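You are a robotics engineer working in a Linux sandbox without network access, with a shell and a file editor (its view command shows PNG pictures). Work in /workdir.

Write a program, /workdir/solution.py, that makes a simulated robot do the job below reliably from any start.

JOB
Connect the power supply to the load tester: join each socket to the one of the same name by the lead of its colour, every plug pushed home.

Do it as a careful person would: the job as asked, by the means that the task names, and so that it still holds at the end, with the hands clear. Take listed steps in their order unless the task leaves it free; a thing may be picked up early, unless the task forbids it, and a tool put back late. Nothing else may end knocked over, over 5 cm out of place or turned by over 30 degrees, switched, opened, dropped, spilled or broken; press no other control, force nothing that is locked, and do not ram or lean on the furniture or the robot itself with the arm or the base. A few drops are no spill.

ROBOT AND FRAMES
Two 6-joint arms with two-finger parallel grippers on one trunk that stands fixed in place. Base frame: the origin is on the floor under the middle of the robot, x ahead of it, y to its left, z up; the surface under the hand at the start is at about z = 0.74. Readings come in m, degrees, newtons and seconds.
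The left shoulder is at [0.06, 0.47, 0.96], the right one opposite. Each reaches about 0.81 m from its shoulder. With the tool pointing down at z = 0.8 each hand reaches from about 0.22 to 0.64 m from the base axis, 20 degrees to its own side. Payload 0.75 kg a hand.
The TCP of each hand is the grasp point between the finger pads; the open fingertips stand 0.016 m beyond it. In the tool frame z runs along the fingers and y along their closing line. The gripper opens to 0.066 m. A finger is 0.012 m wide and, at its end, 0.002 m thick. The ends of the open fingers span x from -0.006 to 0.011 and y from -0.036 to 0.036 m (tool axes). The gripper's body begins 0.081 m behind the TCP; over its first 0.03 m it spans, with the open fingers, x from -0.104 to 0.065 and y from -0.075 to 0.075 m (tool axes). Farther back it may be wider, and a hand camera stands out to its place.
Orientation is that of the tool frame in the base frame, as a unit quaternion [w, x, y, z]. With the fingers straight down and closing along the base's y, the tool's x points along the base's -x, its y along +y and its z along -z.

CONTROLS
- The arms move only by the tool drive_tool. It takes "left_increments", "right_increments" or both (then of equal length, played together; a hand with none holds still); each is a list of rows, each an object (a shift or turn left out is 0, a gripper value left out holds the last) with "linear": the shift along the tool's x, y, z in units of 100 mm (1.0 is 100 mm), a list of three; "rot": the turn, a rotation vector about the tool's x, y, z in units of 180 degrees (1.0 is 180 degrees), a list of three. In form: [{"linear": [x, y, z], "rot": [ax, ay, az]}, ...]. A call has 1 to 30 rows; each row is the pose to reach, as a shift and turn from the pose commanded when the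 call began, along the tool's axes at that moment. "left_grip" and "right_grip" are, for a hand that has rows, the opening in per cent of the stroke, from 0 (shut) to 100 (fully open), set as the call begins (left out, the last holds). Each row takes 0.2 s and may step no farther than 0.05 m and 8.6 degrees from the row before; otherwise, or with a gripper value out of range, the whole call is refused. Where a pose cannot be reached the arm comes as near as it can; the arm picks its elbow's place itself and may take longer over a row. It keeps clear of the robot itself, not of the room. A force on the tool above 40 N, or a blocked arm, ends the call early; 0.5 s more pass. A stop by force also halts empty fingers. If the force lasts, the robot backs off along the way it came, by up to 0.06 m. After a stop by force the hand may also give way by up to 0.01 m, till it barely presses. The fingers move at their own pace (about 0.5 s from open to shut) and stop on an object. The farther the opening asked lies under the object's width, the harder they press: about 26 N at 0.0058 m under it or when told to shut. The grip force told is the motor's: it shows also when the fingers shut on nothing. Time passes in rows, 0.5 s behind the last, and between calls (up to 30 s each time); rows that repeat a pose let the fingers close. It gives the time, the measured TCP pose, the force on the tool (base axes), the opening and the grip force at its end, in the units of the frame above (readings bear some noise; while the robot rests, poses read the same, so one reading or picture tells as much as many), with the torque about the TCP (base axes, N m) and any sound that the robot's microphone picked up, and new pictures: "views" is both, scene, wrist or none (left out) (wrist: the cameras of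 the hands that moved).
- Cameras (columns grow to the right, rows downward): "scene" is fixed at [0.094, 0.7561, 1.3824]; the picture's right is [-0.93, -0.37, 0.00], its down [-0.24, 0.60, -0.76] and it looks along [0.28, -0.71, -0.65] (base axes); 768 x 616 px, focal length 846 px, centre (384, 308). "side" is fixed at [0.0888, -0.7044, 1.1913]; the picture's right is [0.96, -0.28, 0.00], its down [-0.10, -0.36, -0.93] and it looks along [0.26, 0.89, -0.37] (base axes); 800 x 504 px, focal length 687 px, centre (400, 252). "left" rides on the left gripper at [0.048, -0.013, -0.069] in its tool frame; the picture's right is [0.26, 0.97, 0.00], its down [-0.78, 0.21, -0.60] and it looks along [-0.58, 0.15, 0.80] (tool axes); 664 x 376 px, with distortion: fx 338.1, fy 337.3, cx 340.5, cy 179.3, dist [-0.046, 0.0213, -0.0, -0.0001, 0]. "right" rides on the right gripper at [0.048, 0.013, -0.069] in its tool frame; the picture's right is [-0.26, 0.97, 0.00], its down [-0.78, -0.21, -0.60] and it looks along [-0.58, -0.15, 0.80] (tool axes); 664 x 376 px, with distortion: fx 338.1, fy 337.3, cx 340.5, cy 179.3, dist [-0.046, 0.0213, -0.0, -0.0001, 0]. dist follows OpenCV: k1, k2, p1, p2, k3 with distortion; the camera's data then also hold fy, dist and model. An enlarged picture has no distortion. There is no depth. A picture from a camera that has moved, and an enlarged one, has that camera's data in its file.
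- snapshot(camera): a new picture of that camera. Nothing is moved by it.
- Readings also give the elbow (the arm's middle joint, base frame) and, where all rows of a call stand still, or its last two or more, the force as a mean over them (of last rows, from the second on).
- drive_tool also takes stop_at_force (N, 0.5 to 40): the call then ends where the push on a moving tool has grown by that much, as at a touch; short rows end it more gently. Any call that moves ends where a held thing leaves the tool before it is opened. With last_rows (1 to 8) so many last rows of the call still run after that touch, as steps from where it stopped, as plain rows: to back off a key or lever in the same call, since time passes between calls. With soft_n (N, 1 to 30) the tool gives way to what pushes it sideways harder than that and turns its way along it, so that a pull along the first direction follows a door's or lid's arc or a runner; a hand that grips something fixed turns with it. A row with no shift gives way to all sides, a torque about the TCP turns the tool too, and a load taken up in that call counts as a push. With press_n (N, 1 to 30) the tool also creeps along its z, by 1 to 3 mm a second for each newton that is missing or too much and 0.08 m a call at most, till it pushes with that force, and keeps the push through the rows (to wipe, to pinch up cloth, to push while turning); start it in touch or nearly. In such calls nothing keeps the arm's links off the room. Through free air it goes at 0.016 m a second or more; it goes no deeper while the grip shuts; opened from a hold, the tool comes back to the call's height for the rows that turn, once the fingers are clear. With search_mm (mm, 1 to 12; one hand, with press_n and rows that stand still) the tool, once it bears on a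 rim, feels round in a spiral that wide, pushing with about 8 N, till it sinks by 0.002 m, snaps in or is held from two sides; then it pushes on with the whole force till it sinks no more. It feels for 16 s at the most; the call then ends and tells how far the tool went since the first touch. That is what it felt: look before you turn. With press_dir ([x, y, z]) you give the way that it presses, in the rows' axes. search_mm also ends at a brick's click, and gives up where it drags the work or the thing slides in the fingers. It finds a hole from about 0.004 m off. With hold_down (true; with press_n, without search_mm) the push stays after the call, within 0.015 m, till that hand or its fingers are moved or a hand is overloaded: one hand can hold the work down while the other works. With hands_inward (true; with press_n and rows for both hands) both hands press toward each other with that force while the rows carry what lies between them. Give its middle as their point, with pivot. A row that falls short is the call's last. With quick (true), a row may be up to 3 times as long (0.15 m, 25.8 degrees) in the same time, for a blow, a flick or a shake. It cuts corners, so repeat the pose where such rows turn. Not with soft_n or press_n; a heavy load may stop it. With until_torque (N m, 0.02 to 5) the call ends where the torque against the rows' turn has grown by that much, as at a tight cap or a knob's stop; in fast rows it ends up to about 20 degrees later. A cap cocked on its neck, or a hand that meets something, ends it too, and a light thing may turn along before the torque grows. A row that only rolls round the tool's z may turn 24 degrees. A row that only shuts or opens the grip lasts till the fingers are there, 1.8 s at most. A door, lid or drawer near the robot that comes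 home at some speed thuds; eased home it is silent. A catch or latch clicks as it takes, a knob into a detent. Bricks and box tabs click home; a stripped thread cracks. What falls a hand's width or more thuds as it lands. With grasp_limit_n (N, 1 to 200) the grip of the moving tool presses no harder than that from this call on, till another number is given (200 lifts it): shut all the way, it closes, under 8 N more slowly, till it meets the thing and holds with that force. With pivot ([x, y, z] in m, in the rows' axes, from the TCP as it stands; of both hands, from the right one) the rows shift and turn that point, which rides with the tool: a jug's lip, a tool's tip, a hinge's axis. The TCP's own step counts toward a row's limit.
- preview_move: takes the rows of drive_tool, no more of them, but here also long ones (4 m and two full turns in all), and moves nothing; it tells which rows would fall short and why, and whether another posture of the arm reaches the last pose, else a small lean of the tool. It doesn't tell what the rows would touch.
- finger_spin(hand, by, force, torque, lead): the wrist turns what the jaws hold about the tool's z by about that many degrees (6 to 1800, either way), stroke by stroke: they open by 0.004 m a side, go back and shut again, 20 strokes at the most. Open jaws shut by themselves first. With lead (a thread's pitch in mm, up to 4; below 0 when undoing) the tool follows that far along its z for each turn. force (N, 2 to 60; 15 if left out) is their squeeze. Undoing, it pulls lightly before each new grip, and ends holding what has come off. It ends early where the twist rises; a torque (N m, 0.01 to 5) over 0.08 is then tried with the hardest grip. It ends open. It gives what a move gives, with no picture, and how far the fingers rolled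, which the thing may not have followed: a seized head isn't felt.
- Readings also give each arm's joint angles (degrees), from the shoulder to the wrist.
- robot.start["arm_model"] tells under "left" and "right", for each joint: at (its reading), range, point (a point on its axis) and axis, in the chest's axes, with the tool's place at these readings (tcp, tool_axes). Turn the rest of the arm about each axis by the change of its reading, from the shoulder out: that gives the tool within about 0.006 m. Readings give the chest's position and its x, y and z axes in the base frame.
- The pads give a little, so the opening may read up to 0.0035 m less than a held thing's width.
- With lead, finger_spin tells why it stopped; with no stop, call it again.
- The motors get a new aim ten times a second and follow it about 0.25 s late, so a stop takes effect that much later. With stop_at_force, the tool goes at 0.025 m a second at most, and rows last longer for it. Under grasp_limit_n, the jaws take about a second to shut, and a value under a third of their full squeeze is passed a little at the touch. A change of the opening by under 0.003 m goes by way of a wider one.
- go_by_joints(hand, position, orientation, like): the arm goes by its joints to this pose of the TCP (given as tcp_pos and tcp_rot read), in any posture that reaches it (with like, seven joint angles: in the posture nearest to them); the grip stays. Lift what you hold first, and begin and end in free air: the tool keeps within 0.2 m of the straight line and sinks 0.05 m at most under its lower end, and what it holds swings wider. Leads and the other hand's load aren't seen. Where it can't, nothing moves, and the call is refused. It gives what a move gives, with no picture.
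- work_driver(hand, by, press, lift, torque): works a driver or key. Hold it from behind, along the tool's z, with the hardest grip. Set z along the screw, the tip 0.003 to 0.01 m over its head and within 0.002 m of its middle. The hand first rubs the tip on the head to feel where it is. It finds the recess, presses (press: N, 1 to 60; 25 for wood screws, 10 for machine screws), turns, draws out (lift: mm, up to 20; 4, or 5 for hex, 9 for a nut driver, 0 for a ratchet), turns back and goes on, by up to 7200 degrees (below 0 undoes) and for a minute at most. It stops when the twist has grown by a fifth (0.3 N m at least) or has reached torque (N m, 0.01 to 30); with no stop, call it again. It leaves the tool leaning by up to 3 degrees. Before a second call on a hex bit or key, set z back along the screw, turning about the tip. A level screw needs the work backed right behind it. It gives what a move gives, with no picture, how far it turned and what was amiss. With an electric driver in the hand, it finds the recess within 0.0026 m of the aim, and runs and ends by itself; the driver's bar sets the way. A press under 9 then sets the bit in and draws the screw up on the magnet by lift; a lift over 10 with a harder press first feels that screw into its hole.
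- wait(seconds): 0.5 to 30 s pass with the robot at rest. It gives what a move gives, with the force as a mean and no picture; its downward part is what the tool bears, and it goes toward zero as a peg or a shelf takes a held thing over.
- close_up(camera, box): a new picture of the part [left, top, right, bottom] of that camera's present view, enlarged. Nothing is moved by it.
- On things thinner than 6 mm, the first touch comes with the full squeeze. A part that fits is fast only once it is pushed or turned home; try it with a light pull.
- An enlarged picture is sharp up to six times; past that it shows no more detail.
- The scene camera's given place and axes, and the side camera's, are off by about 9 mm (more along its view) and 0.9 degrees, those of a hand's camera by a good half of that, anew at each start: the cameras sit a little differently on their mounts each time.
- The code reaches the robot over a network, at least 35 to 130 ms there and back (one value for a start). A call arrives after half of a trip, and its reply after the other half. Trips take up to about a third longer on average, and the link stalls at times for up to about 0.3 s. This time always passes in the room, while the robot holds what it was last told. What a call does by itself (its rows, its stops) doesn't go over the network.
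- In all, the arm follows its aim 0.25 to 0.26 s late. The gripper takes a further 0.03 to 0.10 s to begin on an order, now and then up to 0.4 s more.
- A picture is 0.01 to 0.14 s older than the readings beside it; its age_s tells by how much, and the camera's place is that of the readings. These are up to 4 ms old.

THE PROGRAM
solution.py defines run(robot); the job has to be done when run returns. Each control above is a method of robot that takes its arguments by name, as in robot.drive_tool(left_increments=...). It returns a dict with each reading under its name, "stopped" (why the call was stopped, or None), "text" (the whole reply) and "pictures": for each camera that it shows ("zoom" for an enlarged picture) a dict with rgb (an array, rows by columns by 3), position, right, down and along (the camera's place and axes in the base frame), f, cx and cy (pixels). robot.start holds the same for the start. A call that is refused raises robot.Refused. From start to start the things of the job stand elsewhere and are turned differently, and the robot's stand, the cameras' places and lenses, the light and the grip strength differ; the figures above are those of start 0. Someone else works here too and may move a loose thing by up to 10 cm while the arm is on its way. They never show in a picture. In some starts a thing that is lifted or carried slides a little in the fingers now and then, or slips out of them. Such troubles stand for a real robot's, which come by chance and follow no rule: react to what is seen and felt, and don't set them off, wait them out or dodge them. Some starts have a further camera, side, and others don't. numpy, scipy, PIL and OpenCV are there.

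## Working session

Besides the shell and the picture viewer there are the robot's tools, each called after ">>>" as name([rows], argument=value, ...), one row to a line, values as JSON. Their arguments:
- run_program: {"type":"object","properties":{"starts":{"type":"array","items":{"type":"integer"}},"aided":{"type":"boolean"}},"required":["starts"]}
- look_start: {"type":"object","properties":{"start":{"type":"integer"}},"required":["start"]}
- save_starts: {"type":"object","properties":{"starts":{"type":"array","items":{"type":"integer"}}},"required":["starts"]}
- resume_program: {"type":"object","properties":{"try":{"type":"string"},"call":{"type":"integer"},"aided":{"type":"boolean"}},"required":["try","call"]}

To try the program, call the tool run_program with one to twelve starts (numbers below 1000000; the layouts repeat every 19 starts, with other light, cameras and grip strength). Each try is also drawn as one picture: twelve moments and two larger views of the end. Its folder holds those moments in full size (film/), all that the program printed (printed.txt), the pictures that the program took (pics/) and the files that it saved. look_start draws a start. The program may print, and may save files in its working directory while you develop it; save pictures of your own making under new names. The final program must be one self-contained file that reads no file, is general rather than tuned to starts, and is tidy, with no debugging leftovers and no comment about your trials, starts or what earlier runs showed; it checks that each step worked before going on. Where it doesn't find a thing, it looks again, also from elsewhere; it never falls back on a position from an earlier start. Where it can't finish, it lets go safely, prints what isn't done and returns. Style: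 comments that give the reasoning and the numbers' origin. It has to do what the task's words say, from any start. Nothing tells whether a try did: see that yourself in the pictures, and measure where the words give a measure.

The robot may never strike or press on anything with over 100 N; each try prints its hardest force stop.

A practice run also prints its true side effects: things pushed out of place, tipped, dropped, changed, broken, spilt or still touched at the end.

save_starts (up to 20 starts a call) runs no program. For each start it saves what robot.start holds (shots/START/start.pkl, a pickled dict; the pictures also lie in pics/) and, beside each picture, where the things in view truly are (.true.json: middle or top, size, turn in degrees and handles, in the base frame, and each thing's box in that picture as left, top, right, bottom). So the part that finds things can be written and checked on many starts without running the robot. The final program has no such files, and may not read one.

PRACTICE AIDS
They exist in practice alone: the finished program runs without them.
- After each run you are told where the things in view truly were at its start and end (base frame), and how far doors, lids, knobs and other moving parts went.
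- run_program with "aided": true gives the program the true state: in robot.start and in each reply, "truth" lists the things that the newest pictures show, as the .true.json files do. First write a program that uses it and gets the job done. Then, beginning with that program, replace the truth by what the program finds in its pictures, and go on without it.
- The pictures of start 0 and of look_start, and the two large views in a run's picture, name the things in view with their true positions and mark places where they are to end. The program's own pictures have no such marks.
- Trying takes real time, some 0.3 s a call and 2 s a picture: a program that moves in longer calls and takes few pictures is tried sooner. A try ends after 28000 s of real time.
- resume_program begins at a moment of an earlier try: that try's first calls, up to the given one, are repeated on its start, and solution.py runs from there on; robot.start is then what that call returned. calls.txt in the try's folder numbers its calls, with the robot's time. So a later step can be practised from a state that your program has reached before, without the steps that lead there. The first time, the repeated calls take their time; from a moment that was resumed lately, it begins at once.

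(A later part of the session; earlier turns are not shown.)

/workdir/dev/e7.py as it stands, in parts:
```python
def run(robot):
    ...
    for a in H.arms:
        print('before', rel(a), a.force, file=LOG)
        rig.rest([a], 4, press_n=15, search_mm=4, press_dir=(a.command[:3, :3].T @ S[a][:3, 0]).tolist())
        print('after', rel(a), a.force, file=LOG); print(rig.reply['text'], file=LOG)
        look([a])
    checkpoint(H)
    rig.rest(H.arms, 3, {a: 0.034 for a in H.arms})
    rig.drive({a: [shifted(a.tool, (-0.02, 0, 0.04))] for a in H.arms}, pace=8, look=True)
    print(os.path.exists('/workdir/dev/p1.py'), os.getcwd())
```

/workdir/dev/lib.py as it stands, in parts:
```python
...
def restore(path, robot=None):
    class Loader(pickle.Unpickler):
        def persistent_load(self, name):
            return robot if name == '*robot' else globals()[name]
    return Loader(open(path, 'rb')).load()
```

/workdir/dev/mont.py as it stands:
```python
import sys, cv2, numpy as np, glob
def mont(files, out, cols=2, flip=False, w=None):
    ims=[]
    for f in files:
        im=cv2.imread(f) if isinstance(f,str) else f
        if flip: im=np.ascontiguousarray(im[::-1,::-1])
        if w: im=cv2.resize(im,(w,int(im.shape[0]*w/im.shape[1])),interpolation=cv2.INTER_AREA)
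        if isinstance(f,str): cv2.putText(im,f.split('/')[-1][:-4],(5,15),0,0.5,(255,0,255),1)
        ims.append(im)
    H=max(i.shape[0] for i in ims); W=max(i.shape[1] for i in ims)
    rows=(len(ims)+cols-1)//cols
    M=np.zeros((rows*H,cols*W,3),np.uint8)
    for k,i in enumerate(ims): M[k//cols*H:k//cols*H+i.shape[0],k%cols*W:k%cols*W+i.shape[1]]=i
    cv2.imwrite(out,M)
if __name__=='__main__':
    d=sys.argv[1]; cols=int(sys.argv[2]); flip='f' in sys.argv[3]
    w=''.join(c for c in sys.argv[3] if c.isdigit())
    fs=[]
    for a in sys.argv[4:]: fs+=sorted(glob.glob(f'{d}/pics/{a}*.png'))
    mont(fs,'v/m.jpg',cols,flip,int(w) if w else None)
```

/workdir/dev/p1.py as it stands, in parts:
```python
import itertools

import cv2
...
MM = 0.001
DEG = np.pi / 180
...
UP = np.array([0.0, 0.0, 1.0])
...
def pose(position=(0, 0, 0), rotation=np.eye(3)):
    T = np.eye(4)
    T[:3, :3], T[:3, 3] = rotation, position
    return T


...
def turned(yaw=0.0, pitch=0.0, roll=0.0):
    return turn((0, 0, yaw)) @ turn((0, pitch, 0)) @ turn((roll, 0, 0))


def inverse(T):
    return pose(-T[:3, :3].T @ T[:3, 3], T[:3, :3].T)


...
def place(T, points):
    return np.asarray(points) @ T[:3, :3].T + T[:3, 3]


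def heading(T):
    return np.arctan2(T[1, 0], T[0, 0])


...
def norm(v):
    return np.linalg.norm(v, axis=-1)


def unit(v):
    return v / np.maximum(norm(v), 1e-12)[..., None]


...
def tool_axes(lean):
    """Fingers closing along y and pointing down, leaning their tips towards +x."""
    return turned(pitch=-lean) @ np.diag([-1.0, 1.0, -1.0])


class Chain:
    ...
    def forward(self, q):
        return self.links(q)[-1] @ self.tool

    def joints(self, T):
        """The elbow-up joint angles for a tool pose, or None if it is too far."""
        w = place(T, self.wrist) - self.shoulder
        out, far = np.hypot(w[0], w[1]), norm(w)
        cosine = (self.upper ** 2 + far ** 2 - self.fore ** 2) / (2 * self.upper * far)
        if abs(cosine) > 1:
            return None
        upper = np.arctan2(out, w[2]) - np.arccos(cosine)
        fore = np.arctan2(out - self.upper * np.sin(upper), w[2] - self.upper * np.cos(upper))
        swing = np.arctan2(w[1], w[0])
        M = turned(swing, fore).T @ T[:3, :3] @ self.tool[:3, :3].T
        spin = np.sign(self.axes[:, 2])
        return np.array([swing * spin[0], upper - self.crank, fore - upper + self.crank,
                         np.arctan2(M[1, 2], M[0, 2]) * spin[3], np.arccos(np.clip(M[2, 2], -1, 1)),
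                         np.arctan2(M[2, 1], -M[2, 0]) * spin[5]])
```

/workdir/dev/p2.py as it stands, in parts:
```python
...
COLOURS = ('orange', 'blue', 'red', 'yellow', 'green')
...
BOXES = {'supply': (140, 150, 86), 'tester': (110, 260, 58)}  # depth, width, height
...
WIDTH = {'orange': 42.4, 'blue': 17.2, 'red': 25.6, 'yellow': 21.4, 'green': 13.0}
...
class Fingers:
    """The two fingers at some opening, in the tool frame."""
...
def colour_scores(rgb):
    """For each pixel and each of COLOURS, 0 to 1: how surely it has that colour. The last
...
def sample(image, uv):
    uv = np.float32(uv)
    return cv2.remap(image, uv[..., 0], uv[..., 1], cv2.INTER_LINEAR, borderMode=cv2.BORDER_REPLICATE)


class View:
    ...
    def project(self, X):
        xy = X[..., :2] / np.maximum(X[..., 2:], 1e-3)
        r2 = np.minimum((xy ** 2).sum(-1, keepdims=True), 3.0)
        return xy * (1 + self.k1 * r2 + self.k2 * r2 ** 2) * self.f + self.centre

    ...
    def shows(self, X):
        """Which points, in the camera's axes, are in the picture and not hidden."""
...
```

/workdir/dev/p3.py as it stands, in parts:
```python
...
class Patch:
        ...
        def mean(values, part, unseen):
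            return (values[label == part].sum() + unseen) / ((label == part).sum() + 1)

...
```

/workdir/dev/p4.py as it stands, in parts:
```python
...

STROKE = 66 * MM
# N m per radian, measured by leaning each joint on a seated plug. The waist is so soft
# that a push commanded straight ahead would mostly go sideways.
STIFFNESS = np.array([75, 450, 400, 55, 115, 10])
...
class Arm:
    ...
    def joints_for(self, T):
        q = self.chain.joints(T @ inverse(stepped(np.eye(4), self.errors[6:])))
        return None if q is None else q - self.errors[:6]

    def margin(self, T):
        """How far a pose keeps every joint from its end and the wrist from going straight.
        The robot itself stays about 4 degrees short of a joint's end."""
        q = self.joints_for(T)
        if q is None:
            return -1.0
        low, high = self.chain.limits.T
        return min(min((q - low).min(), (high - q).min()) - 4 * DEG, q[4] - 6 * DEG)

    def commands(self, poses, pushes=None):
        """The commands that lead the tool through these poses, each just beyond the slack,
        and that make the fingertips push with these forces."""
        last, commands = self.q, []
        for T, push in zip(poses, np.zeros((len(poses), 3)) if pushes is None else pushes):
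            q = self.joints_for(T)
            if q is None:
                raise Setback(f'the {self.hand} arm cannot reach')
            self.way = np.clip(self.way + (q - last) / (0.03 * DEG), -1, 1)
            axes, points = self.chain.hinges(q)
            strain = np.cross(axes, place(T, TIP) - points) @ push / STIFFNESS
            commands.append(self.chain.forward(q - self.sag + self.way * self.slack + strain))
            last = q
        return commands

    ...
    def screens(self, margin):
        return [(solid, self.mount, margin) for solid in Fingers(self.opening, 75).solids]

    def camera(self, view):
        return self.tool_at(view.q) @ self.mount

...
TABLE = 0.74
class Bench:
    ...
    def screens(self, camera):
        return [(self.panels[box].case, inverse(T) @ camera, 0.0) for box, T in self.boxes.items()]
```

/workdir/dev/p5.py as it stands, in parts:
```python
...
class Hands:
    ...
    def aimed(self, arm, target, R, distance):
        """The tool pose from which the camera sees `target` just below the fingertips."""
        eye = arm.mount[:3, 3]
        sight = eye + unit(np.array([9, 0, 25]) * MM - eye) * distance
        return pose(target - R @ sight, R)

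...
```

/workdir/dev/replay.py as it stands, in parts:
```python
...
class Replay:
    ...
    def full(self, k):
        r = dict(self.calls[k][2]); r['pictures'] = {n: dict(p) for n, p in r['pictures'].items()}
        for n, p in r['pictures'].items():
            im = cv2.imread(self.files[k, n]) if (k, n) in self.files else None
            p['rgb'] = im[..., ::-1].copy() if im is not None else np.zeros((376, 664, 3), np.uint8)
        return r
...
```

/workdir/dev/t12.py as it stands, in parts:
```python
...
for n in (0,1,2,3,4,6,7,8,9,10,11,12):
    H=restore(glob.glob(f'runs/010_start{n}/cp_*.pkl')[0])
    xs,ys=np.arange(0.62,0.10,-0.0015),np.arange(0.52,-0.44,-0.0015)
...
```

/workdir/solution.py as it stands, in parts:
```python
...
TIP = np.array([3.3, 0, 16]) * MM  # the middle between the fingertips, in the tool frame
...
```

View /workdir/v/m.png

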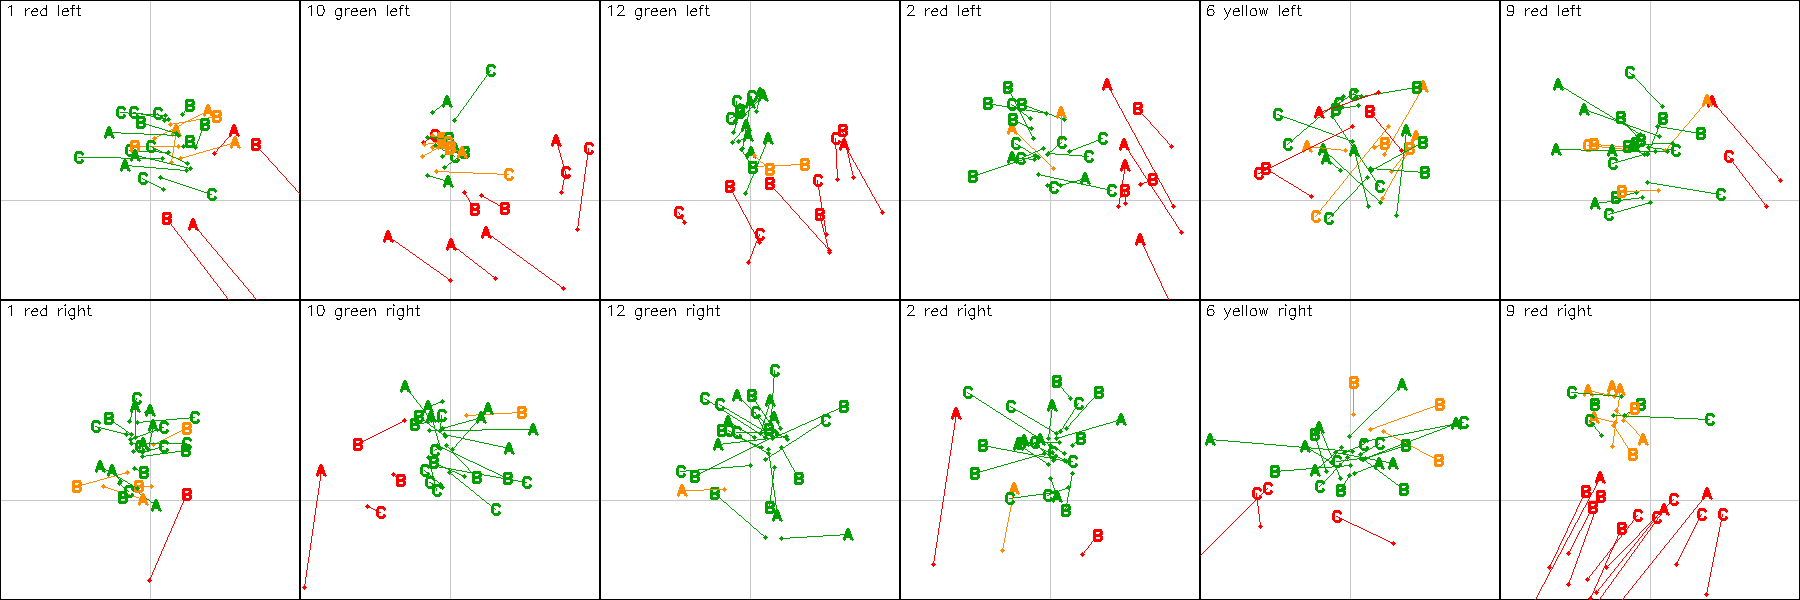

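```bash
cd /workdir; export OMP_NUM_THREADS=1 OPENBLAS_NUM_THREADS=1; cat > dev/t16.py <<'E'
exec(open('/workdir/dev/lib.py').read())
H=restore(glob.glob('runs/010_start1/cp_*.pkl')[0])
front, middle = H.bench.boxes['supply'][0, 3], np.mean([T[1, 3] for T in H.bench.boxes.values()])
xs,ys=np.arange(front+0.03,0.15,-0.005),np.arange(middle+0.37,middle-0.37,-0.005)
X=np.stack([*np.meshgrid(xs,ys,indexing='ij'),np.full((len(xs),len(ys)),TABLE+0.004)],-1)
want=(X[...,0]<front-0.015)&(X[...,0]>0.19)&(abs(X[...,1]-middle)<0.335)
v=H.overview[0]
def cover(depth,apart,lean,opening,yaw=0,dist=0.31):
    cab=np.zeros(X.shape[:2]); plug=cab.copy()
    for arm,side in zip(H.arms,(1,-1)):
        T=H.aimed(arm,(front-depth,middle+side*apart,TABLE),turned(side*yaw*DEG)@tool_axes(lean*DEG),dist)
        if arm.margin(T)<2*DEG or T[0,3]<0.2: return None
        arm.opening=opening; v.screens=arm.screens(2.0); cam=T@arm.mount
        C=place(inverse(cam),X); ok=v.shows(C.reshape(-1,3)).reshape(cab.shape)
        res=338/1000/C[...,2]*np.sqrt((cam[2,3]-TABLE)/norm(C))
        cab=np.maximum(cab,ok*res); plug=np.maximum(plug,ndimage.binary_erosion(ok,np.ones((7,9)),border_value=1)*res)
    return cab,plug
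opts={}
for p in itertools.product((0.08,0.12,0.16,0.2,0.24,0.28),(0.16,0.2,0.24),(-18,-10,0),(0,0.066),(0,-15,15)):
    c=cover(*p)
    if c: opts[p]=c
print(len(opts))
keys=list(opts); Cb=np.array([np.minimum(opts[k][0][want],0.85) for k in keys]); Pl=np.array([np.minimum(opts[k][1][want],0.95) for k in keys])
best=[]
for i in range(len(keys)):
    s=np.maximum(Cb[i],Cb).mean(1)+np.maximum(Pl[i],Pl).mean(1); j=s.argmax(); best.append((s[j],keys[i],keys[j]))
best.sort(reverse=True)
for b in best[:12:2]: print(b)
ims=[]
for b in best[:6:2]:
    for w in (0,1): ims.append(cv2.resize(cv2.applyColorMap(np.uint8(np.clip(np.maximum(opts[b[1]][w],opts[b[2]][w])*170,0,255)),cv2.COLORMAP_JET),None,fx=3,fy=3,interpolation=0))
mont(ims,'v/m.png',2)
E
python3 dev/t16.py
```

```text
292
(np.float64(1.6590820267719175), (0.28, 0.16, -18, 0.066, -15), (0.24, 0.24, -18, 0.066, 0))
(np.float64(1.6534692829636146), (0.28, 0.24, -18, 0.066, 15), (0.28, 0.16, -18, 0.066, -15))
(np.float64(1.649254461842697), (0.28, 0.2, -18, 0.066, 15), (0.28, 0.16, -18, 0.066, -15))
(np.float64(1.6398988659359417), (0.2, 0.24, -18, 0.066, 0), (0.28, 0.16, -18, 0.066, -15))
(np.float64(1.6329260318666814), (0.28, 0.16, -10, 0.066, -15), (0.24, 0.24, -18, 0.066, 0))
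(np.float64(1.6309362433847536), (0.24, 0.24, -18, 0.066, 15), (0.28, 0.16, -18, 0.066, -15))
```

View /workdir/v/m.png

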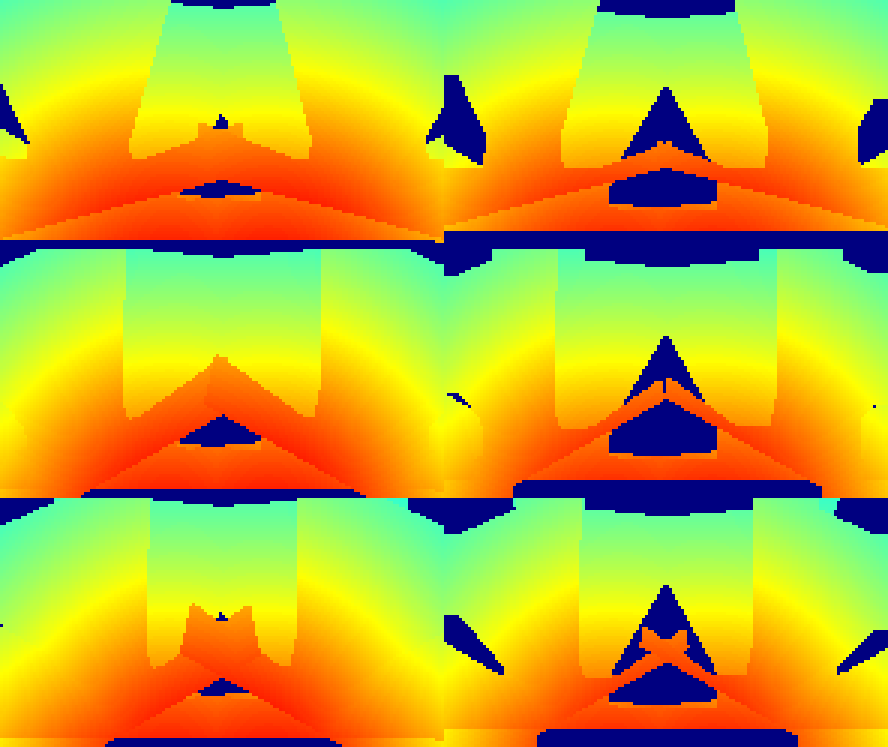

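```bash
cd /workdir; export OMP_NUM_THREADS=1 OPENBLAS_NUM_THREADS=1; cat >> dev/t16.py <<'E'
a,b=keys.index((0.28, 0.16, -18, 0.066, -15)),keys.index((0.24, 0.24, -18, 0.066, 0))
s=np.maximum(np.maximum(Cb[a],Cb[b]),Cb).mean(1)+np.maximum(np.maximum(Pl[a],Pl[b]),Pl).mean(1)
for j in np.argsort(-s)[:6]: print(s[j],keys[j],(np.maximum(np.maximum(Cb[a],Cb[b]),Cb[j])==0).sum(),(np.maximum(np.maximum(Pl[a],Pl[b]),Pl[j])==0).sum())
E
python3 dev/t16.py | tail -6
mv dev/p5.py dev/old_p5.py
cat > dev/p5.py <<'E'


# ---------------------------------------------------------------- the leads

CABLE, RADIUS = 0.4, 3 * MM  # the cable's length between the boots, and its radius
TAIL = 21 * MM               # from a plug's middle to the end of its boot
NOSE = 22.6 * MM             # from a plug's middle to the end of its nose
HOME = 12.9 * MM             # from a plug's middle to the panel, when it is home
LYING = TABLE + 6.5 * MM     # the height of a lying plug's middle
PITCH = 5 * MM               # between the points that stand for a cable
ARC = np.arange(0, CABLE + 1e-6, PITCH)


def spaced(line):
    """A line's points, spread evenly, as many as a cable has."""
    arc = np.r_[0, np.cumsum(norm(np.diff(line, axis=0)))]
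    return np.stack([np.interp(ARC / CABLE * arc[-1], arc, values) for values in line.T], 1)


def bent(plugs):
    """The springy cable between two plugs, as the cubic curve that has its length. From a
    socket it stands out into the air and droops by about 12 mm."""
    t = np.linspace(0, 1, 41)[:, None]
    blend = np.hstack([(1 - t) ** 3, 3 * t * (1 - t) ** 2, 3 * t ** 2 * (1 - t), t ** 3])
    curves = [blend @ [place(T, (-TAIL - far, 0, 0)) for T, far in zip(np.repeat(plugs, 2, 0), (0, handle, handle, 0))]
              for handle in np.arange(0.1, 0.3, 0.01)]
    cable = spaced(min(curves, key=lambda curve: abs(norm(np.diff(curve, axis=0)).sum() - CABLE)))
    cable[:, 2] = np.maximum(cable[:, 2] - 12 * MM * np.sin(np.pi * ARC / CABLE), TABLE + RADIUS)
    return cable


def straight(x, y, z=LYING, slack=0.0):
    """The plugs' poses of a lead that lies along the bench with its middle at this place."""
    half = (CABLE - slack) / 2 + TAIL
    return [pose((x, y + side * half, z), turned(side * np.pi / 2)) for side in (1, -1)]


class Lead:
    """A lead as it lies or would lie. End 0 goes to the supply and end 1 to the tester.
    `found` tells which plugs were seen, rather than guessed from the cable, and `blur` how far
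    off a shape may be that was only foreseen."""

    def __init__(self, colour, plugs, cable=None, found=(True, True), blur=0.0):
        self.colour, self.plugs, self.found, self.blur = colour, plugs, found, blur
        self.cable = bent(plugs) if cable is None else cable
        half = WIDTH[colour] / 2 - 3
        top = np.array([(x, y, 3.5) for x in np.linspace(-15, 19.5, 7)
                        for y in np.linspace(-half, half, 2 + int(half / 3))]) * MM
        # Balls as thick as the cable, which together make up the lead's upper side.
        self.beads = np.concatenate([self.cable] + [place(T, top) for T in plugs])
        self.tree = cKDTree(self.beads[:, :2])

    def crossings(self, other):
        """The beads that lie over or under another lead. Side by side they are 6 mm apart."""
        near = 4 * MM + self.blur + other.blur
        return np.flatnonzero(other.tree.query(self.beads[:, :2], distance_upper_bound=near)[0] < near)

    def inside(self, point):
        """How deep a point lies in this lead's loop, once plugged in; below 0 outside."""
        loop = np.r_[[place(self.plugs[0], (NOSE, 0, 0))], self.cable[::4], [place(self.plugs[1], (NOSE, 0, 0))]]
        return cv2.pointPolygonTest(np.float32(loop[:, :2] / MM), tuple(point[:2] / MM), True) * MM


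class Chart:
    """The table from above, each cell taken from the view that shows it largest."""
    CELL = 2 * MM

    def __init__(self, views, corner, size):
        self.corner = np.array(corner)
        cells = self.corner + np.moveaxis(np.indices(np.int32(np.array(size) / self.CELL)), 0, -1) * self.CELL
        points = np.insert(cells, 2, TABLE + 1.5 * RADIUS, -1)
        best, self.rgb = np.zeros(cells.shape[:2]), np.zeros(points.shape, np.float32)
        for view in views:
            X = place(inverse(view.arm.camera(view)), points)
            worth = view.shows(X) / norm(X) ** 2
            self.rgb[worth > best] = sample(view.rgb, view.project(X))[worth > best]
            best = np.maximum(best, worth)
        self.scores = colour_scores(self.rgb)
        # A cell that no view shows speaks a little for any cable.
        self.scores[best == 0] = 0.3

    def at(self, layer, points):
        return ndimage.map_coordinates(layer, np.moveaxis((points - self.corner) / self.CELL, -1, 0), order=1)

    def follow(self, colour, plug, other=None):
        """Trace the cable from a plug, keeping the 200 best tracks at each centimetre. Its
        stiffness bridges what is hidden. `other` is the plug where it has to end, if known."""
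        layer = cv2.GaussianBlur(self.scores[..., COLOURS.index(colour)], (0, 0), 1.0)
        turns = np.array([0, 2, -2, 5, -5, 9, -9, 15, -15]) * DEG
        tracks = np.array([[place(plug, (-TAIL, y * MM, 0))[:2]] for y in (-2, 0, 2)])
        ways, worth = np.full(3, heading(plug) + np.pi), np.zeros(3)
        for left in np.arange(CABLE - 0.01, -1e-6, -0.01):
            ways = (ways[:, None] + turns).ravel()
            tracks = np.repeat(tracks, len(turns), 0)
            ahead = tracks[:, -1] + 0.01 * np.c_[np.cos(ways), np.sin(ways)]
            worth = (worth[:, None] - (turns / (15 * DEG)) ** 2).ravel() + self.at(layer, ahead)
            rank = worth.copy()
            if other is not None:
                rank -= np.maximum(norm(ahead - place(other, (-TAIL, 0, 0))[:2]) - left - 0.008, 0) / 0.005
            order = np.argsort(-rank)
            distinct = np.unique(np.c_[ahead / (1.5 * MM), ways / (2 * DEG)].round()[order], axis=0, return_index=True)[1]
            keep = order[np.sort(distinct)[:200]]
            tracks, ways, worth = np.concatenate([tracks, ahead[:, None]], 1)[keep], ways[keep], worth[keep]
        track = tracks[0]
        if other is not None:
            track = track + np.linspace(0, 1, len(track))[:, None] ** 4 * (place(other, (-TAIL, 0, 0))[:2] - track[-1])
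        return np.insert(spaced(track), 2, TABLE + RADIUS, 1)

    def lead(self, colour, plugs):
        """The Lead to one or two plugs that were found."""
        cable = self.follow(colour, *plugs)
        found = [True, len(plugs) == 2]
        if not found[1]:
            way = unit(cable[-1] - cable[-5])
            plugs = [*plugs, pose((*(cable[-1] + TAIL * way)[:2], LYING), turned(np.arctan2(way[1], way[0])))]
        way = 1 if plugs[0][1, 3] > plugs[1][1, 3] else -1
        return Lead(colour, plugs[::way], cable[::way], found[::way])

    def hidden(self, lead, other):
        """How much of a cable's width is missing where it crosses another lead, 0 to 1."""
        across = np.cross(unit(np.gradient(lead.cable, axis=0)), UP)[:, None, :2] * np.arange(-8, 9)[:, None] * MM
        width = self.at(self.scores[..., COLOURS.index(lead.colour)], lead.cable[:, None, :2] + across).sum(1)
        near = other.tree.query(lead.cable[:, :2])[0] < 9 * MM
        return 1 - width[near].min() / max(np.median(width), 1) if near.any() else 0.3

    def piled(self, leads):
        """The leads in the order, from the bottom up, that agrees best with their crossings."""
        under = {(a, b): self.hidden(a, b) - self.hidden(b, a)
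                 for a, b in itertools.permutations(leads, 2) if len(a.crossings(b))}
        return max(itertools.permutations(leads),
                   key=lambda pile: sum(under.get(pair, 0) for pair in itertools.combinations(pile, 2)))
E
cat > dev/p6.py <<'E'


# ---------------------------------------------------------------- taking hold
# Costs count in units of the bother of moving one lead aside.

HOPELESS = 10.0
# The robot's own deck, as far as its check against itself lets a hand come to it.
DECK_X, DECK_Z = 0.177, 0.834
PLAY_ROOM = 9 * MM  # by which the fingers open wider than what they close on


@functools.lru_cache(None)
def hand_points(opening):
    """Points on the outside of the fingers, the rail and both camera mounts, in the tool frame."""
    fingers = Fingers(opening, 65).solids
    points = [(1 - k) * solid.corners[:4] + k * solid.corners[4:] for solid in fingers for k in np.linspace(0, 1, 7)]
    rail = itertools.product((-22, 22), np.linspace(-75, 75, 16), [-72])
    front = itertools.product(np.linspace(-104, -30, 5), (-22, 22), [-81])
    rear = itertools.product((40, 65), (-25, 25), (-57, -81))
    return np.concatenate(points + [np.array([*rail, *front, *rear]) * MM])


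def stances(leans, rolls, reversals=(0,)):
    """Ways to set the hand on a lead as (cost, lean, orientation), the most natural first."""
    ways = [(0.08 * ((lean - 22) / 14) ** 2 + 0.012 * abs(roll) + 0.15 * reverse, lean * DEG,
             turned(reverse * np.pi, 0, roll * DEG) @ tool_axes(lean * DEG))
            for lean, roll, reverse in itertools.product(leans, rolls, reversals)]
    return sorted(ways, key=lambda way: way[0])


# To plug in, the fingers' front must clear the panel and the rear camera the table.
TO_PLUG = stances((12, 18, 24, 30, 35), (0, -6, 6))
TO_SHIFT = stances((-12, 0, 12, 24, 35), (0, -6, 6), (0, 1))
ON_CABLE = stances((-12, 6, 22), (0, -12, 12, -24, 24, -35, 35), (0, 1))


class Station:
    """A place to hold a lead. T is where the fingertips go, with x towards the nearer plug's
    nose; `plug` is that plug's pose from there, with the cable between them straight."""

    def __init__(self, T, plug, width, cost):
        self.T, self.plug, self.width, self.cost = T, pose(np.array(plug) * MM), width, cost
        self.on_plug = width > 2 * RADIUS

    def crowding(self, other):
        """The cost of another lead's nearness. The fingers thicken upwards by 0.42 mm a mm."""
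        beads = place(inverse(self.T), other.beads)
        over = beads[:, 2] + RADIUS
        out = np.abs(beads[:, :2]) - (6 * MM, (self.width + PLAY_ROOM) / 2 + 2.6 * MM)
        beside = norm(np.maximum(out, 0)) + np.minimum(out.max(1), 0) - RADIUS - 0.42 * np.maximum(over, 0)
        room = np.where(over > -1.5 * MM, beside, 1.0).min() - other.blur
        return 2.5 * np.clip((2 * MM - room) / (7 * MM), 0, 1) ** 2


def stations(lead, end):
    """Low on the plug's rear half, which alone is firm enough to plug in; high on it, above
    any cable alongside; and on the cable, with the tips right down at the table."""
    found, cable = [], lead.cable[::1 - 2 * end]
    if lead.found[end]:
        found = [Station(lead.plugs[end] @ pose((-2 * MM, 0, up * MM)), (2, 0, -up), WIDTH[lead.colour] * MM, cost)
                 for up, cost in ((-2, 0.0), (1.6, 0.4))]
    for k in range(3, 24, 4):
        way = cable[k - 2] - cable[k + 2]
        T = pose((*cable[k, :2], TABLE + 1 * MM), turned(np.arctan2(way[1], way[0])))
        found.append(Station(T, ((TAIL + ARC[k]) / MM, 0, 5.5), 2 * RADIUS, 0.1 + 3 * ARC[k]))
    return found


class Hold:
    """One arm's way of holding one end of a lead."""

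    def __init__(self, arm, colour, station, lean, R):
        self.arm, self.colour, self.station = arm, colour, station
        self.hand = pose(-R @ TIP, R)
        # Closing on a plug takes the roll out: it lies flat against the fingers.
        if station.on_plug:
            R = turned(heading(pose(rotation=R)) + np.pi) @ tool_axes(lean)
        self.grip = inverse(pose(-R @ TIP, R)) @ station.plug  # the plug's pose in the tool frame
        self.opening = station.width + PLAY_ROOM
        self.cost = 0.0

    def backed(self, distance):
        """The tool's pose, drawn back along the fingers from the grasp."""
        return self.station.T @ self.hand @ pose((0, 0, -distance))

    def carrying(self, plug):
        return plug @ inverse(self.grip)


def cramp(arm, bench, T, opening):
    """The cost of a tool pose for being near a joint's end, a box or the robot's deck."""
    q = arm.joints_for(T)
    margin = -1 if q is None else arm.chain.margin(q)
    if margin < 1 * DEG:
        return HOPELESS
    points = hand_points(round(opening, 3))
    room = min(bench.room(place(T, points)), (place(T, points)[:, 2] - TABLE).min() + 14 * MM)
    for tool in (T, arm.chain.forward(q)):
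        X = place(tool, points)
        room = min(room, np.maximum(X[:, 0] - DECK_X, X[:, 2] - DECK_Z).min() + 2 * MM)
    if room < 1 * MM:
        return HOPELESS
    return 0.4 * max(1 - margin / (9 * DEG), 0) + max(1 - room / (8 * MM), 0) ** 2


def best_hold(arm, bench, colour, station, ways, goal=None):
    """The cheapest Hold at a station that also lets the arm bring the plug to `goal`."""
    best = None
    for cost, lean, R in ways:
        if best and cost >= best.cost:
            break
        hold = Hold(arm, colour, station, lean, R)
        hold.cost = cost
        for T in [hold.backed(0), hold.backed(0.04)] + ([] if goal is None else [hold.carrying(goal)]):
            if hold.cost < (best.cost if best else HOPELESS):
                hold.cost += cramp(arm, bench, T, hold.opening)
        if not best or hold.cost < best.cost:
            best = hold
    best.cost += station.cost
    return best


# ---------------------------------------------------------------- the plan

# A plug in the supply's upper row bars the fingers from the two sockets below it.
AFTER = {'orange': (), 'blue': (), 'red': (), 'yellow': ('orange', 'blue'), 'green': ('blue', 'red')}


class Planner:
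    """Chooses the next lead to plug in, or to lay aside so that the others can be. A pile is a
    tuple of loose Leads from the bottom up; loops are the Leads that are plugged in."""

    def __init__(self, arms, bench):
        self.arms, self.bench = arms, bench
        for name in ('plugger', 'stations', 'awkward', 'hindrance', 'reach', 'spots', 'finish'):
            setattr(self, name, functools.lru_cache(None)(getattr(self, name)))
        self.loops = {colour: Lead(colour, [self.home(colour, end) for end in (0, 1)], blur=4 * MM) for colour in COLOURS}
        self.tried = collections.Counter()

    def home(self, colour, end, gap=None):
        """A plug's pose in its socket, or with its nose `gap` before it."""
        socket = self.bench.socket(list(BOXES)[end], colour)
        return socket @ pose((-HOME if gap is None else -NOSE - gap, 0, 0))

    def plugger(self, colour, end):
        """The arm that plugs this end in: its own side's, unless the socket is too far for it."""
        station = Station(self.home(colour, end) @ pose((-2 * MM, 0, -2 * MM)), (2, 0, 2), WIDTH[colour] * MM, 0.0)
        return min(self.arms, key=lambda arm: 0.7 * (arm is not self.arms[end]) + best_hold(
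            arm, self.bench, colour, station, TO_PLUG).cost)

    def stations(self, lead, end):
        return stations(lead, end)

    def firm_hold(self, lead, end):
        """The Hold for plugging an end in, by the arm that has to do so."""
        hold = best_hold(self.plugger(lead.colour, end), self.bench, lead.colour, self.stations(lead, end)[0],
                         TO_PLUG, self.home(lead.colour, end))
        hold.cost += HOPELESS * (not lead.found[end])
        return hold

    def loose_hold(self, lead, end, arm, others, goal=None):
        """The cheapest Hold that will do to bring an end to `goal`."""
        best = None
        crowded = [(sum(station.crowding(other) for other in others), station) for station in self.stations(lead, end)]
        for crowding, station in sorted(crowded, key=lambda item: item[0] + item[1].cost):
            if best and crowding + station.cost >= best.cost:
                break
            hold = best_hold(arm, self.bench, lead.colour, station, TO_SHIFT if station.on_plug else ON_CABLE, goal)
            hold.cost += crowding
            if not best or hold.cost < best.cost:
                best = hold
        return best

    def awkward(self, lead):
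        """What it costs to take a lead up for plugging in, were it alone on the table."""
        return sum((self.firm_hold(lead, end) if self.plugger(lead.colour, end) is arm
                    else self.loose_hold(lead, end, arm, ())).cost for end, arm in enumerate(self.arms))

    def hindrance(self, lead, other):
        """What another lead adds to the cost of taking one up: by crowding its plugs, by
        lying on it (if it does), and as a loop that rings a plug in or has to be got clear of."""
        if other.cable[:, 0].min() > lead.cable[:, 0].max() + 0.07 or lead.cable[:, 0].min() > other.cable[:, 0].max() + 0.07:
            return 0.0, 0.0, 0.0
        crowding = sum(self.stations(lead, end)[0].crowding(other) for end in (0, 1))
        crosses = len(lead.crossings(other)) > 0
        if other is not self.loops[other.colour]:
            return crowding, 2.0 * crosses, 0.0
        ringed = sum(np.clip(other.inside(T[:3, 3]) / 0.015 + 1, 0, 1) for T in lead.plugs)
        return crowding, 0.0, 3.0 * ringed + 0.05 * crosses

    def plug_cost(self, k, pile, loops):
        lead = pile[k]
        cost = self.awkward(lead) + self.tried['plug', lead.colour]
        for j, other in enumerate(pile + loops):
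            if j != k:
                crowding, covered, ringed = self.hindrance(lead, other)
                cost += crowding + covered * (j > k) + ringed
        return cost

    def reach(self, lead, others):
        """What it costs to get hold of a lead anyhow. If one end can't be had, it is dragged."""
        return sum(min(self.loose_hold(lead, end, arm, others).cost, 4.0) for end, arm in enumerate(self.arms))

    def shift_cost(self, k, pile, loops):
        lead = pile[k]
        hindrances = [(j, other, self.hindrance(lead, other)) for j, other in enumerate(pile + loops) if j != k]
        return (1 + 0.5 * self.tried['shift', lead.colour]
                + self.reach(lead, frozenset(other for _, other, costs in hindrances if any(costs)))
                + sum(0.7 * (covered * (j > k) + ringed) for j, _, (_, covered, ringed) in hindrances))

    def spots(self, colour):
        """Straight lanes to lay a lead in, as far as they suit it. The table ends about 5 cm
        beyond the tester, so no plug is laid farther than 3 cm beyond it."""
        wall = min(T[0, 3] for T in self.bench.boxes.values())
        corner = self.bench.boxes['tester'][1, 3] - BOXES['tester'][1] / 2 * MM
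        leads = [Lead(colour, straight(x, corner + beyond + CABLE / 2 + TAIL), blur=3 * MM)
                 for x in np.arange(DECK_X + 0.07, wall - 0.06, 0.012) for beyond in (-0.025, 0.005, 0.035, 0.07)]
        cost = {lead: self.awkward(lead) + sum(sum(self.hindrance(lead, self.loops[c])) for c in AFTER[colour]) for lead in leads}
        return [lead for lead in leads if cost[lead] < min(cost.values()) + 0.7]

    def pluggings(self, pile, loops):
        """Each lead that may be plugged in now: its cost, the lead, and what is left then."""
        plugged = {loop.colour for loop in loops}
        for k, lead in enumerate(pile):
            if plugged.issuperset(AFTER[lead.colour]):
                more = tuple(self.loops[c] for c in COLOURS if c in plugged or c == lead.colour)
                yield self.plug_cost(k, pile, loops), lead, pile[:k] + pile[k + 1:], more

    def finish(self, pile, loops, cap):
        """The least cost of plugging all in as they lie, no lead counting more than `cap`."""
        return min((min(cost, cap) + self.finish(*after, cap) for cost, _, *after in self.pluggings(pile, loops)), default=0.0)

    def steps(self, pile, loops):
        """The steps worth trying, as (cost, lead, spot or None, pile, loops)."""
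        for cost, lead, *after in self.pluggings(pile, loops):
            yield cost, lead, None, *after
        for k, lead in enumerate(pile):
            if lead.blur:
                continue
            cost, rest, shifts = self.shift_cost(k, pile, loops), pile[:k] + pile[k + 1:], []
            for spot in self.spots(lead.colour):
                # Laid down, it should lie flat, with room for the fingers to let go.
                uneven = sum(0.3 * self.hindrance(spot, other)[0] + 0.05 * self.hindrance(spot, other)[1] for other in rest)
                uneven += sum(0.4 for loop in loops if self.hindrance(spot, loop)[2] and not self.hindrance(lead, loop)[2])
                shifts.append((cost + uneven, lead, spot, rest + (spot,), loops))
            yield from heapq.nsmallest(3, shifts, key=lambda step: step[0] + self.finish(*step[3:], 1.5))

    def next_step(self, pile, plugged):
        """The first step of the cheapest plan, as (lead, spot to lay it in or None to plug it
        in). Best first; a lead that is badly placed is reckoned to cost one shift."""
        self.finish.cache_clear()
        loops = tuple(self.loops[c] for c in COLOURS if c in plugged)
        frontier, best, count, visited = [(0.0, 0, 0.0, pile, loops, ())], (np.inf, [None]), itertools.count(1), set()
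        while frontier and len(visited) < 80:
            hope, _, spent, pile, loops, plan = heapq.heappop(frontier)
            if hope > best[0] - 0.1:
                break
            if (pile, loops) in visited:
                continue
            visited.add((pile, loops))
            for cost, lead, spot, *after in self.steps(pile, loops):
                longer = plan + ((lead, spot),)
                best = min(best, (spent + cost + self.finish(*after, np.inf), longer), key=lambda item: item[0])
                heapq.heappush(frontier, (spent + cost + self.finish(*after, 1.5), next(count), spent + cost, *after, longer))
        self.last = best, len(visited)  # dev
        return best[1][0]
E
python3 - <<'E'
import re
p='/workdir/dev/p1.py'; s=open(p).read()
s=s.replace("import itertools\n","import collections\nimport functools\nimport heapq\nimport itertools\n",1)
s=s.replace('''    def joints(self, T):
        """The elbow-up''','''    def margin(self, q):
        """How far these angles keep every joint from its end and the wrist from going straight.
        The robot itself stays about 4 degrees short of a joint's end."""
        low, high = self.limits.T
        return min(min((q - low).min(), (high - q).min()) - 4 * DEG, q[4] - 6 * DEG)

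    def joints(self, T):
        """The elbow-up''')
open(p,'w').write(s)
p='/workdir/dev/p4.py'; s=open(p).read()
a=s.index('    def margin(self, T):'); b=s.index('    def commands(')
s=s[:a]+'''    def margin(self, T):
        q = self.joints_for(T)
        return -1.0 if q is None else self.chain.margin(q)

'''+s[b:]
s=s.replace("STROKE = 66 * MM\n","STROKE = 66 * MM\nTIP = np.array([3.3, 0, 16]) * MM  # the middle between the fingertips, in the tool frame\n")
s+='''

    def room(self, points):
        """How near these points come to either box."""
        nearest = np.inf
        for box, T in self.boxes.items():
            half = np.array(BOXES[box]) * MM / 2
            out = np.abs(place(inverse(T), points) - half * (1, 0, 1)) - half
            nearest = min(nearest, norm(np.maximum(out, 0)).min())
        return nearest
'''
s=s.replace("self.boxes.items()]\n\n\n    def room","self.boxes.items()]\n\n    def room")
open(p,'w').write(s)
E
cat > dev/p7.py <<'E'
class Hands: pass
E
cat > dev/t17.py <<'E'
exec(open('/workdir/dev/lib.py').read())
import time
ims=[]
for n in map(int,sys.argv[1:]):
    H=restore(glob.glob(f'runs/010_start{n}/cp_*.pkl')[0]); b=H.bench
    for v in H.overview: v.screens=v.arm.screens(2.0)+b.screens(v.arm.camera(v))
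    t=time.time(); mid=np.mean([T[1,3] for T in b.boxes.values()])
    ch=Chart(H.overview,(0.14,mid-0.42),(0.46,0.84)); t1=time.time()
    pile=ch.piled([ch.lead(c,H.lying[c]) for c in COLOURS]); t2=time.time()
    pl=Planner(H.arms,b); st=pl.next_step(pile,()); t3=time.time()
    (cost,plan),nv=pl.last
    print(n,'t %.1f %.1f %.1f'%(t1-t,t2-t1,t3-t2),'pile',''.join(l.colour[0] for l in pile),'pluggers',''.join(pl.plugger(c,1).hand[0] for c in COLOURS),'spots',[len(pl.spots(c)) for c in COLOURS],'awk',np.array([pl.awkward(l) for l in pile]),'cost %.2f'%cost,nv,' '.join(l.colour[0]+('>' if s else '') for l,s in plan))
    im=cv2.resize(np.uint8(ch.rgb)[::-1,::-1,::-1],None,fx=1.5,fy=1.5); h,w=im.shape[:2]
    px=lambda p:np.int32(np.c_[w-((p[:,1]-ch.corner[1])/ch.CELL+0.5)*1.5,h-((p[:,0]-ch.corner[0])/ch.CELL+0.5)*1.5]*8)
    C=dict(orange=(0,120,255),blue=(255,60,0),red=(0,0,255),yellow=(0,255,255),green=(0,200,0))
    for l in pile: cv2.polylines(im,[px(l.cable)],False,(255,255,255),1,cv2.LINE_AA,3)
    for l in pl.loops.values(): cv2.polylines(im,[px(l.cable)],False,C[l.colour],1,cv2.LINE_AA,3)
    for l,s in plan:
        if s:
            cv2.polylines(im,[px(s.cable)],False,C[l.colour],2,cv2.LINE_AA,3)
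            for p in px(s.beads[81:]): cv2.circle(im,tuple(map(int,p)),10,C[l.colour],-1,cv2.LINE_AA,3)
    cv2.putText(im,f"{n} {cost:.1f} "+' '.join(l.colour[0]+('>' if s else '') for l,s in plan),(5,15),0,0.55,(0,255,255),1); ims.append(im)
mont(ims,'v/m.jpg',3)
E
python3 dev/t17.py 0 1 2 3 4 6 7 8 9 10 11 12
```

```text
1.748340637517234 (0.24, 0.2, 0, 0, -15) 0 76
1.747327294540323 (0.24, 0.2, -10, 0, -15) 0 103
1.746239361847962 (0.24, 0.2, -18, 0, -15) 0 116
1.7452451096608097 (0.24, 0.16, 0, 0, -15) 0 108
1.7446257552920095 (0.24, 0.24, -10, 0, -15) 0 124
1.7442880434645487 (0.24, 0.16, -10, 0, -15) 0 129
0 t 1.0 0.7 13.6 pile obryg pluggers lrrrr spots [53, 53, 53, 39, 47] awk [ 1.49  0.67  0.   10.92 10.25] cost 21.77 80 r b> y>
1 t 1.3 0.8 14.6 pile obryg pluggers rrrrr spots [76, 72, 72, 55, 66] awk [10.    0.    0.    0.59 20.  ] cost 14.17 80 b y> g>
2 t 1.3 1.0 11.2 pile obryg pluggers rrrrr spots [72, 72, 72, 54, 64] awk [10.    0.01  0.   20.    0.43] cost 13.33 80 g> r y>
3 t 1.1 0.7 8.4 pile obrgy pluggers rrrrr spots [52, 56, 56, 40, 48] awk [20.   10.    0.16  0.9  10.08] cost 20.09 80 y> r> g> o>
4 t 1.0 0.6 8.0 pile obrgy pluggers rrrrr spots [76, 75, 75, 53, 63] awk [10.   10.21  0.   10.   10.  ] cost 16.74 80 y> r b> g> o>
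6 t 1.0 0.7 4.6 pile obryg pluggers rrrrr spots [56, 56, 55, 40, 47] awk [10.08  0.08 10.04  0.    0.08] cost 4.54 21 y> r> r b o>
7 t 0.6 0.6 6.7 pile obyrg pluggers lrrlr spots [72, 17, 67, 56, 57] awk [ 0.   10.    0.15  0.   20.  ] cost 4.64 44 b> r> b g>
8 t 1.0 0.6 8.7 pile obryg pluggers rrrrr spots [76, 72, 72, 53, 59] awk [10.    0.01  0.    0.03 20.  ] cost 13.02 80 b y> g> r g o
9 t 1.0 0.6 4.7 pile obryg pluggers rrrrr spots [52, 52, 52, 41, 43] awk [0.29 0.08 0.01 0.01 0.17] cost 3.04 6 b y>
10 t 0.9 0.6 5.0 pile obryg pluggers rrrrr spots [56, 56, 56, 40, 45] awk [10.08  0.03  0.   20.    0.11] cost 3.96 28 o> y>
11 t 0.9 0.6 7.6 pile obyrg pluggers rrrrr spots [72, 72, 72, 54, 61] awk [10.    0.01  0.44  0.   10.14] cost 15.17 80 g> r> y> r b>
12 t 0.9 0.6 6.4 pile obryg pluggers lrrrr spots [72, 71, 72, 34, 61] awk [ 0.08  0.    0.   20.    0.13] cost 4.38 80 g> y>
```

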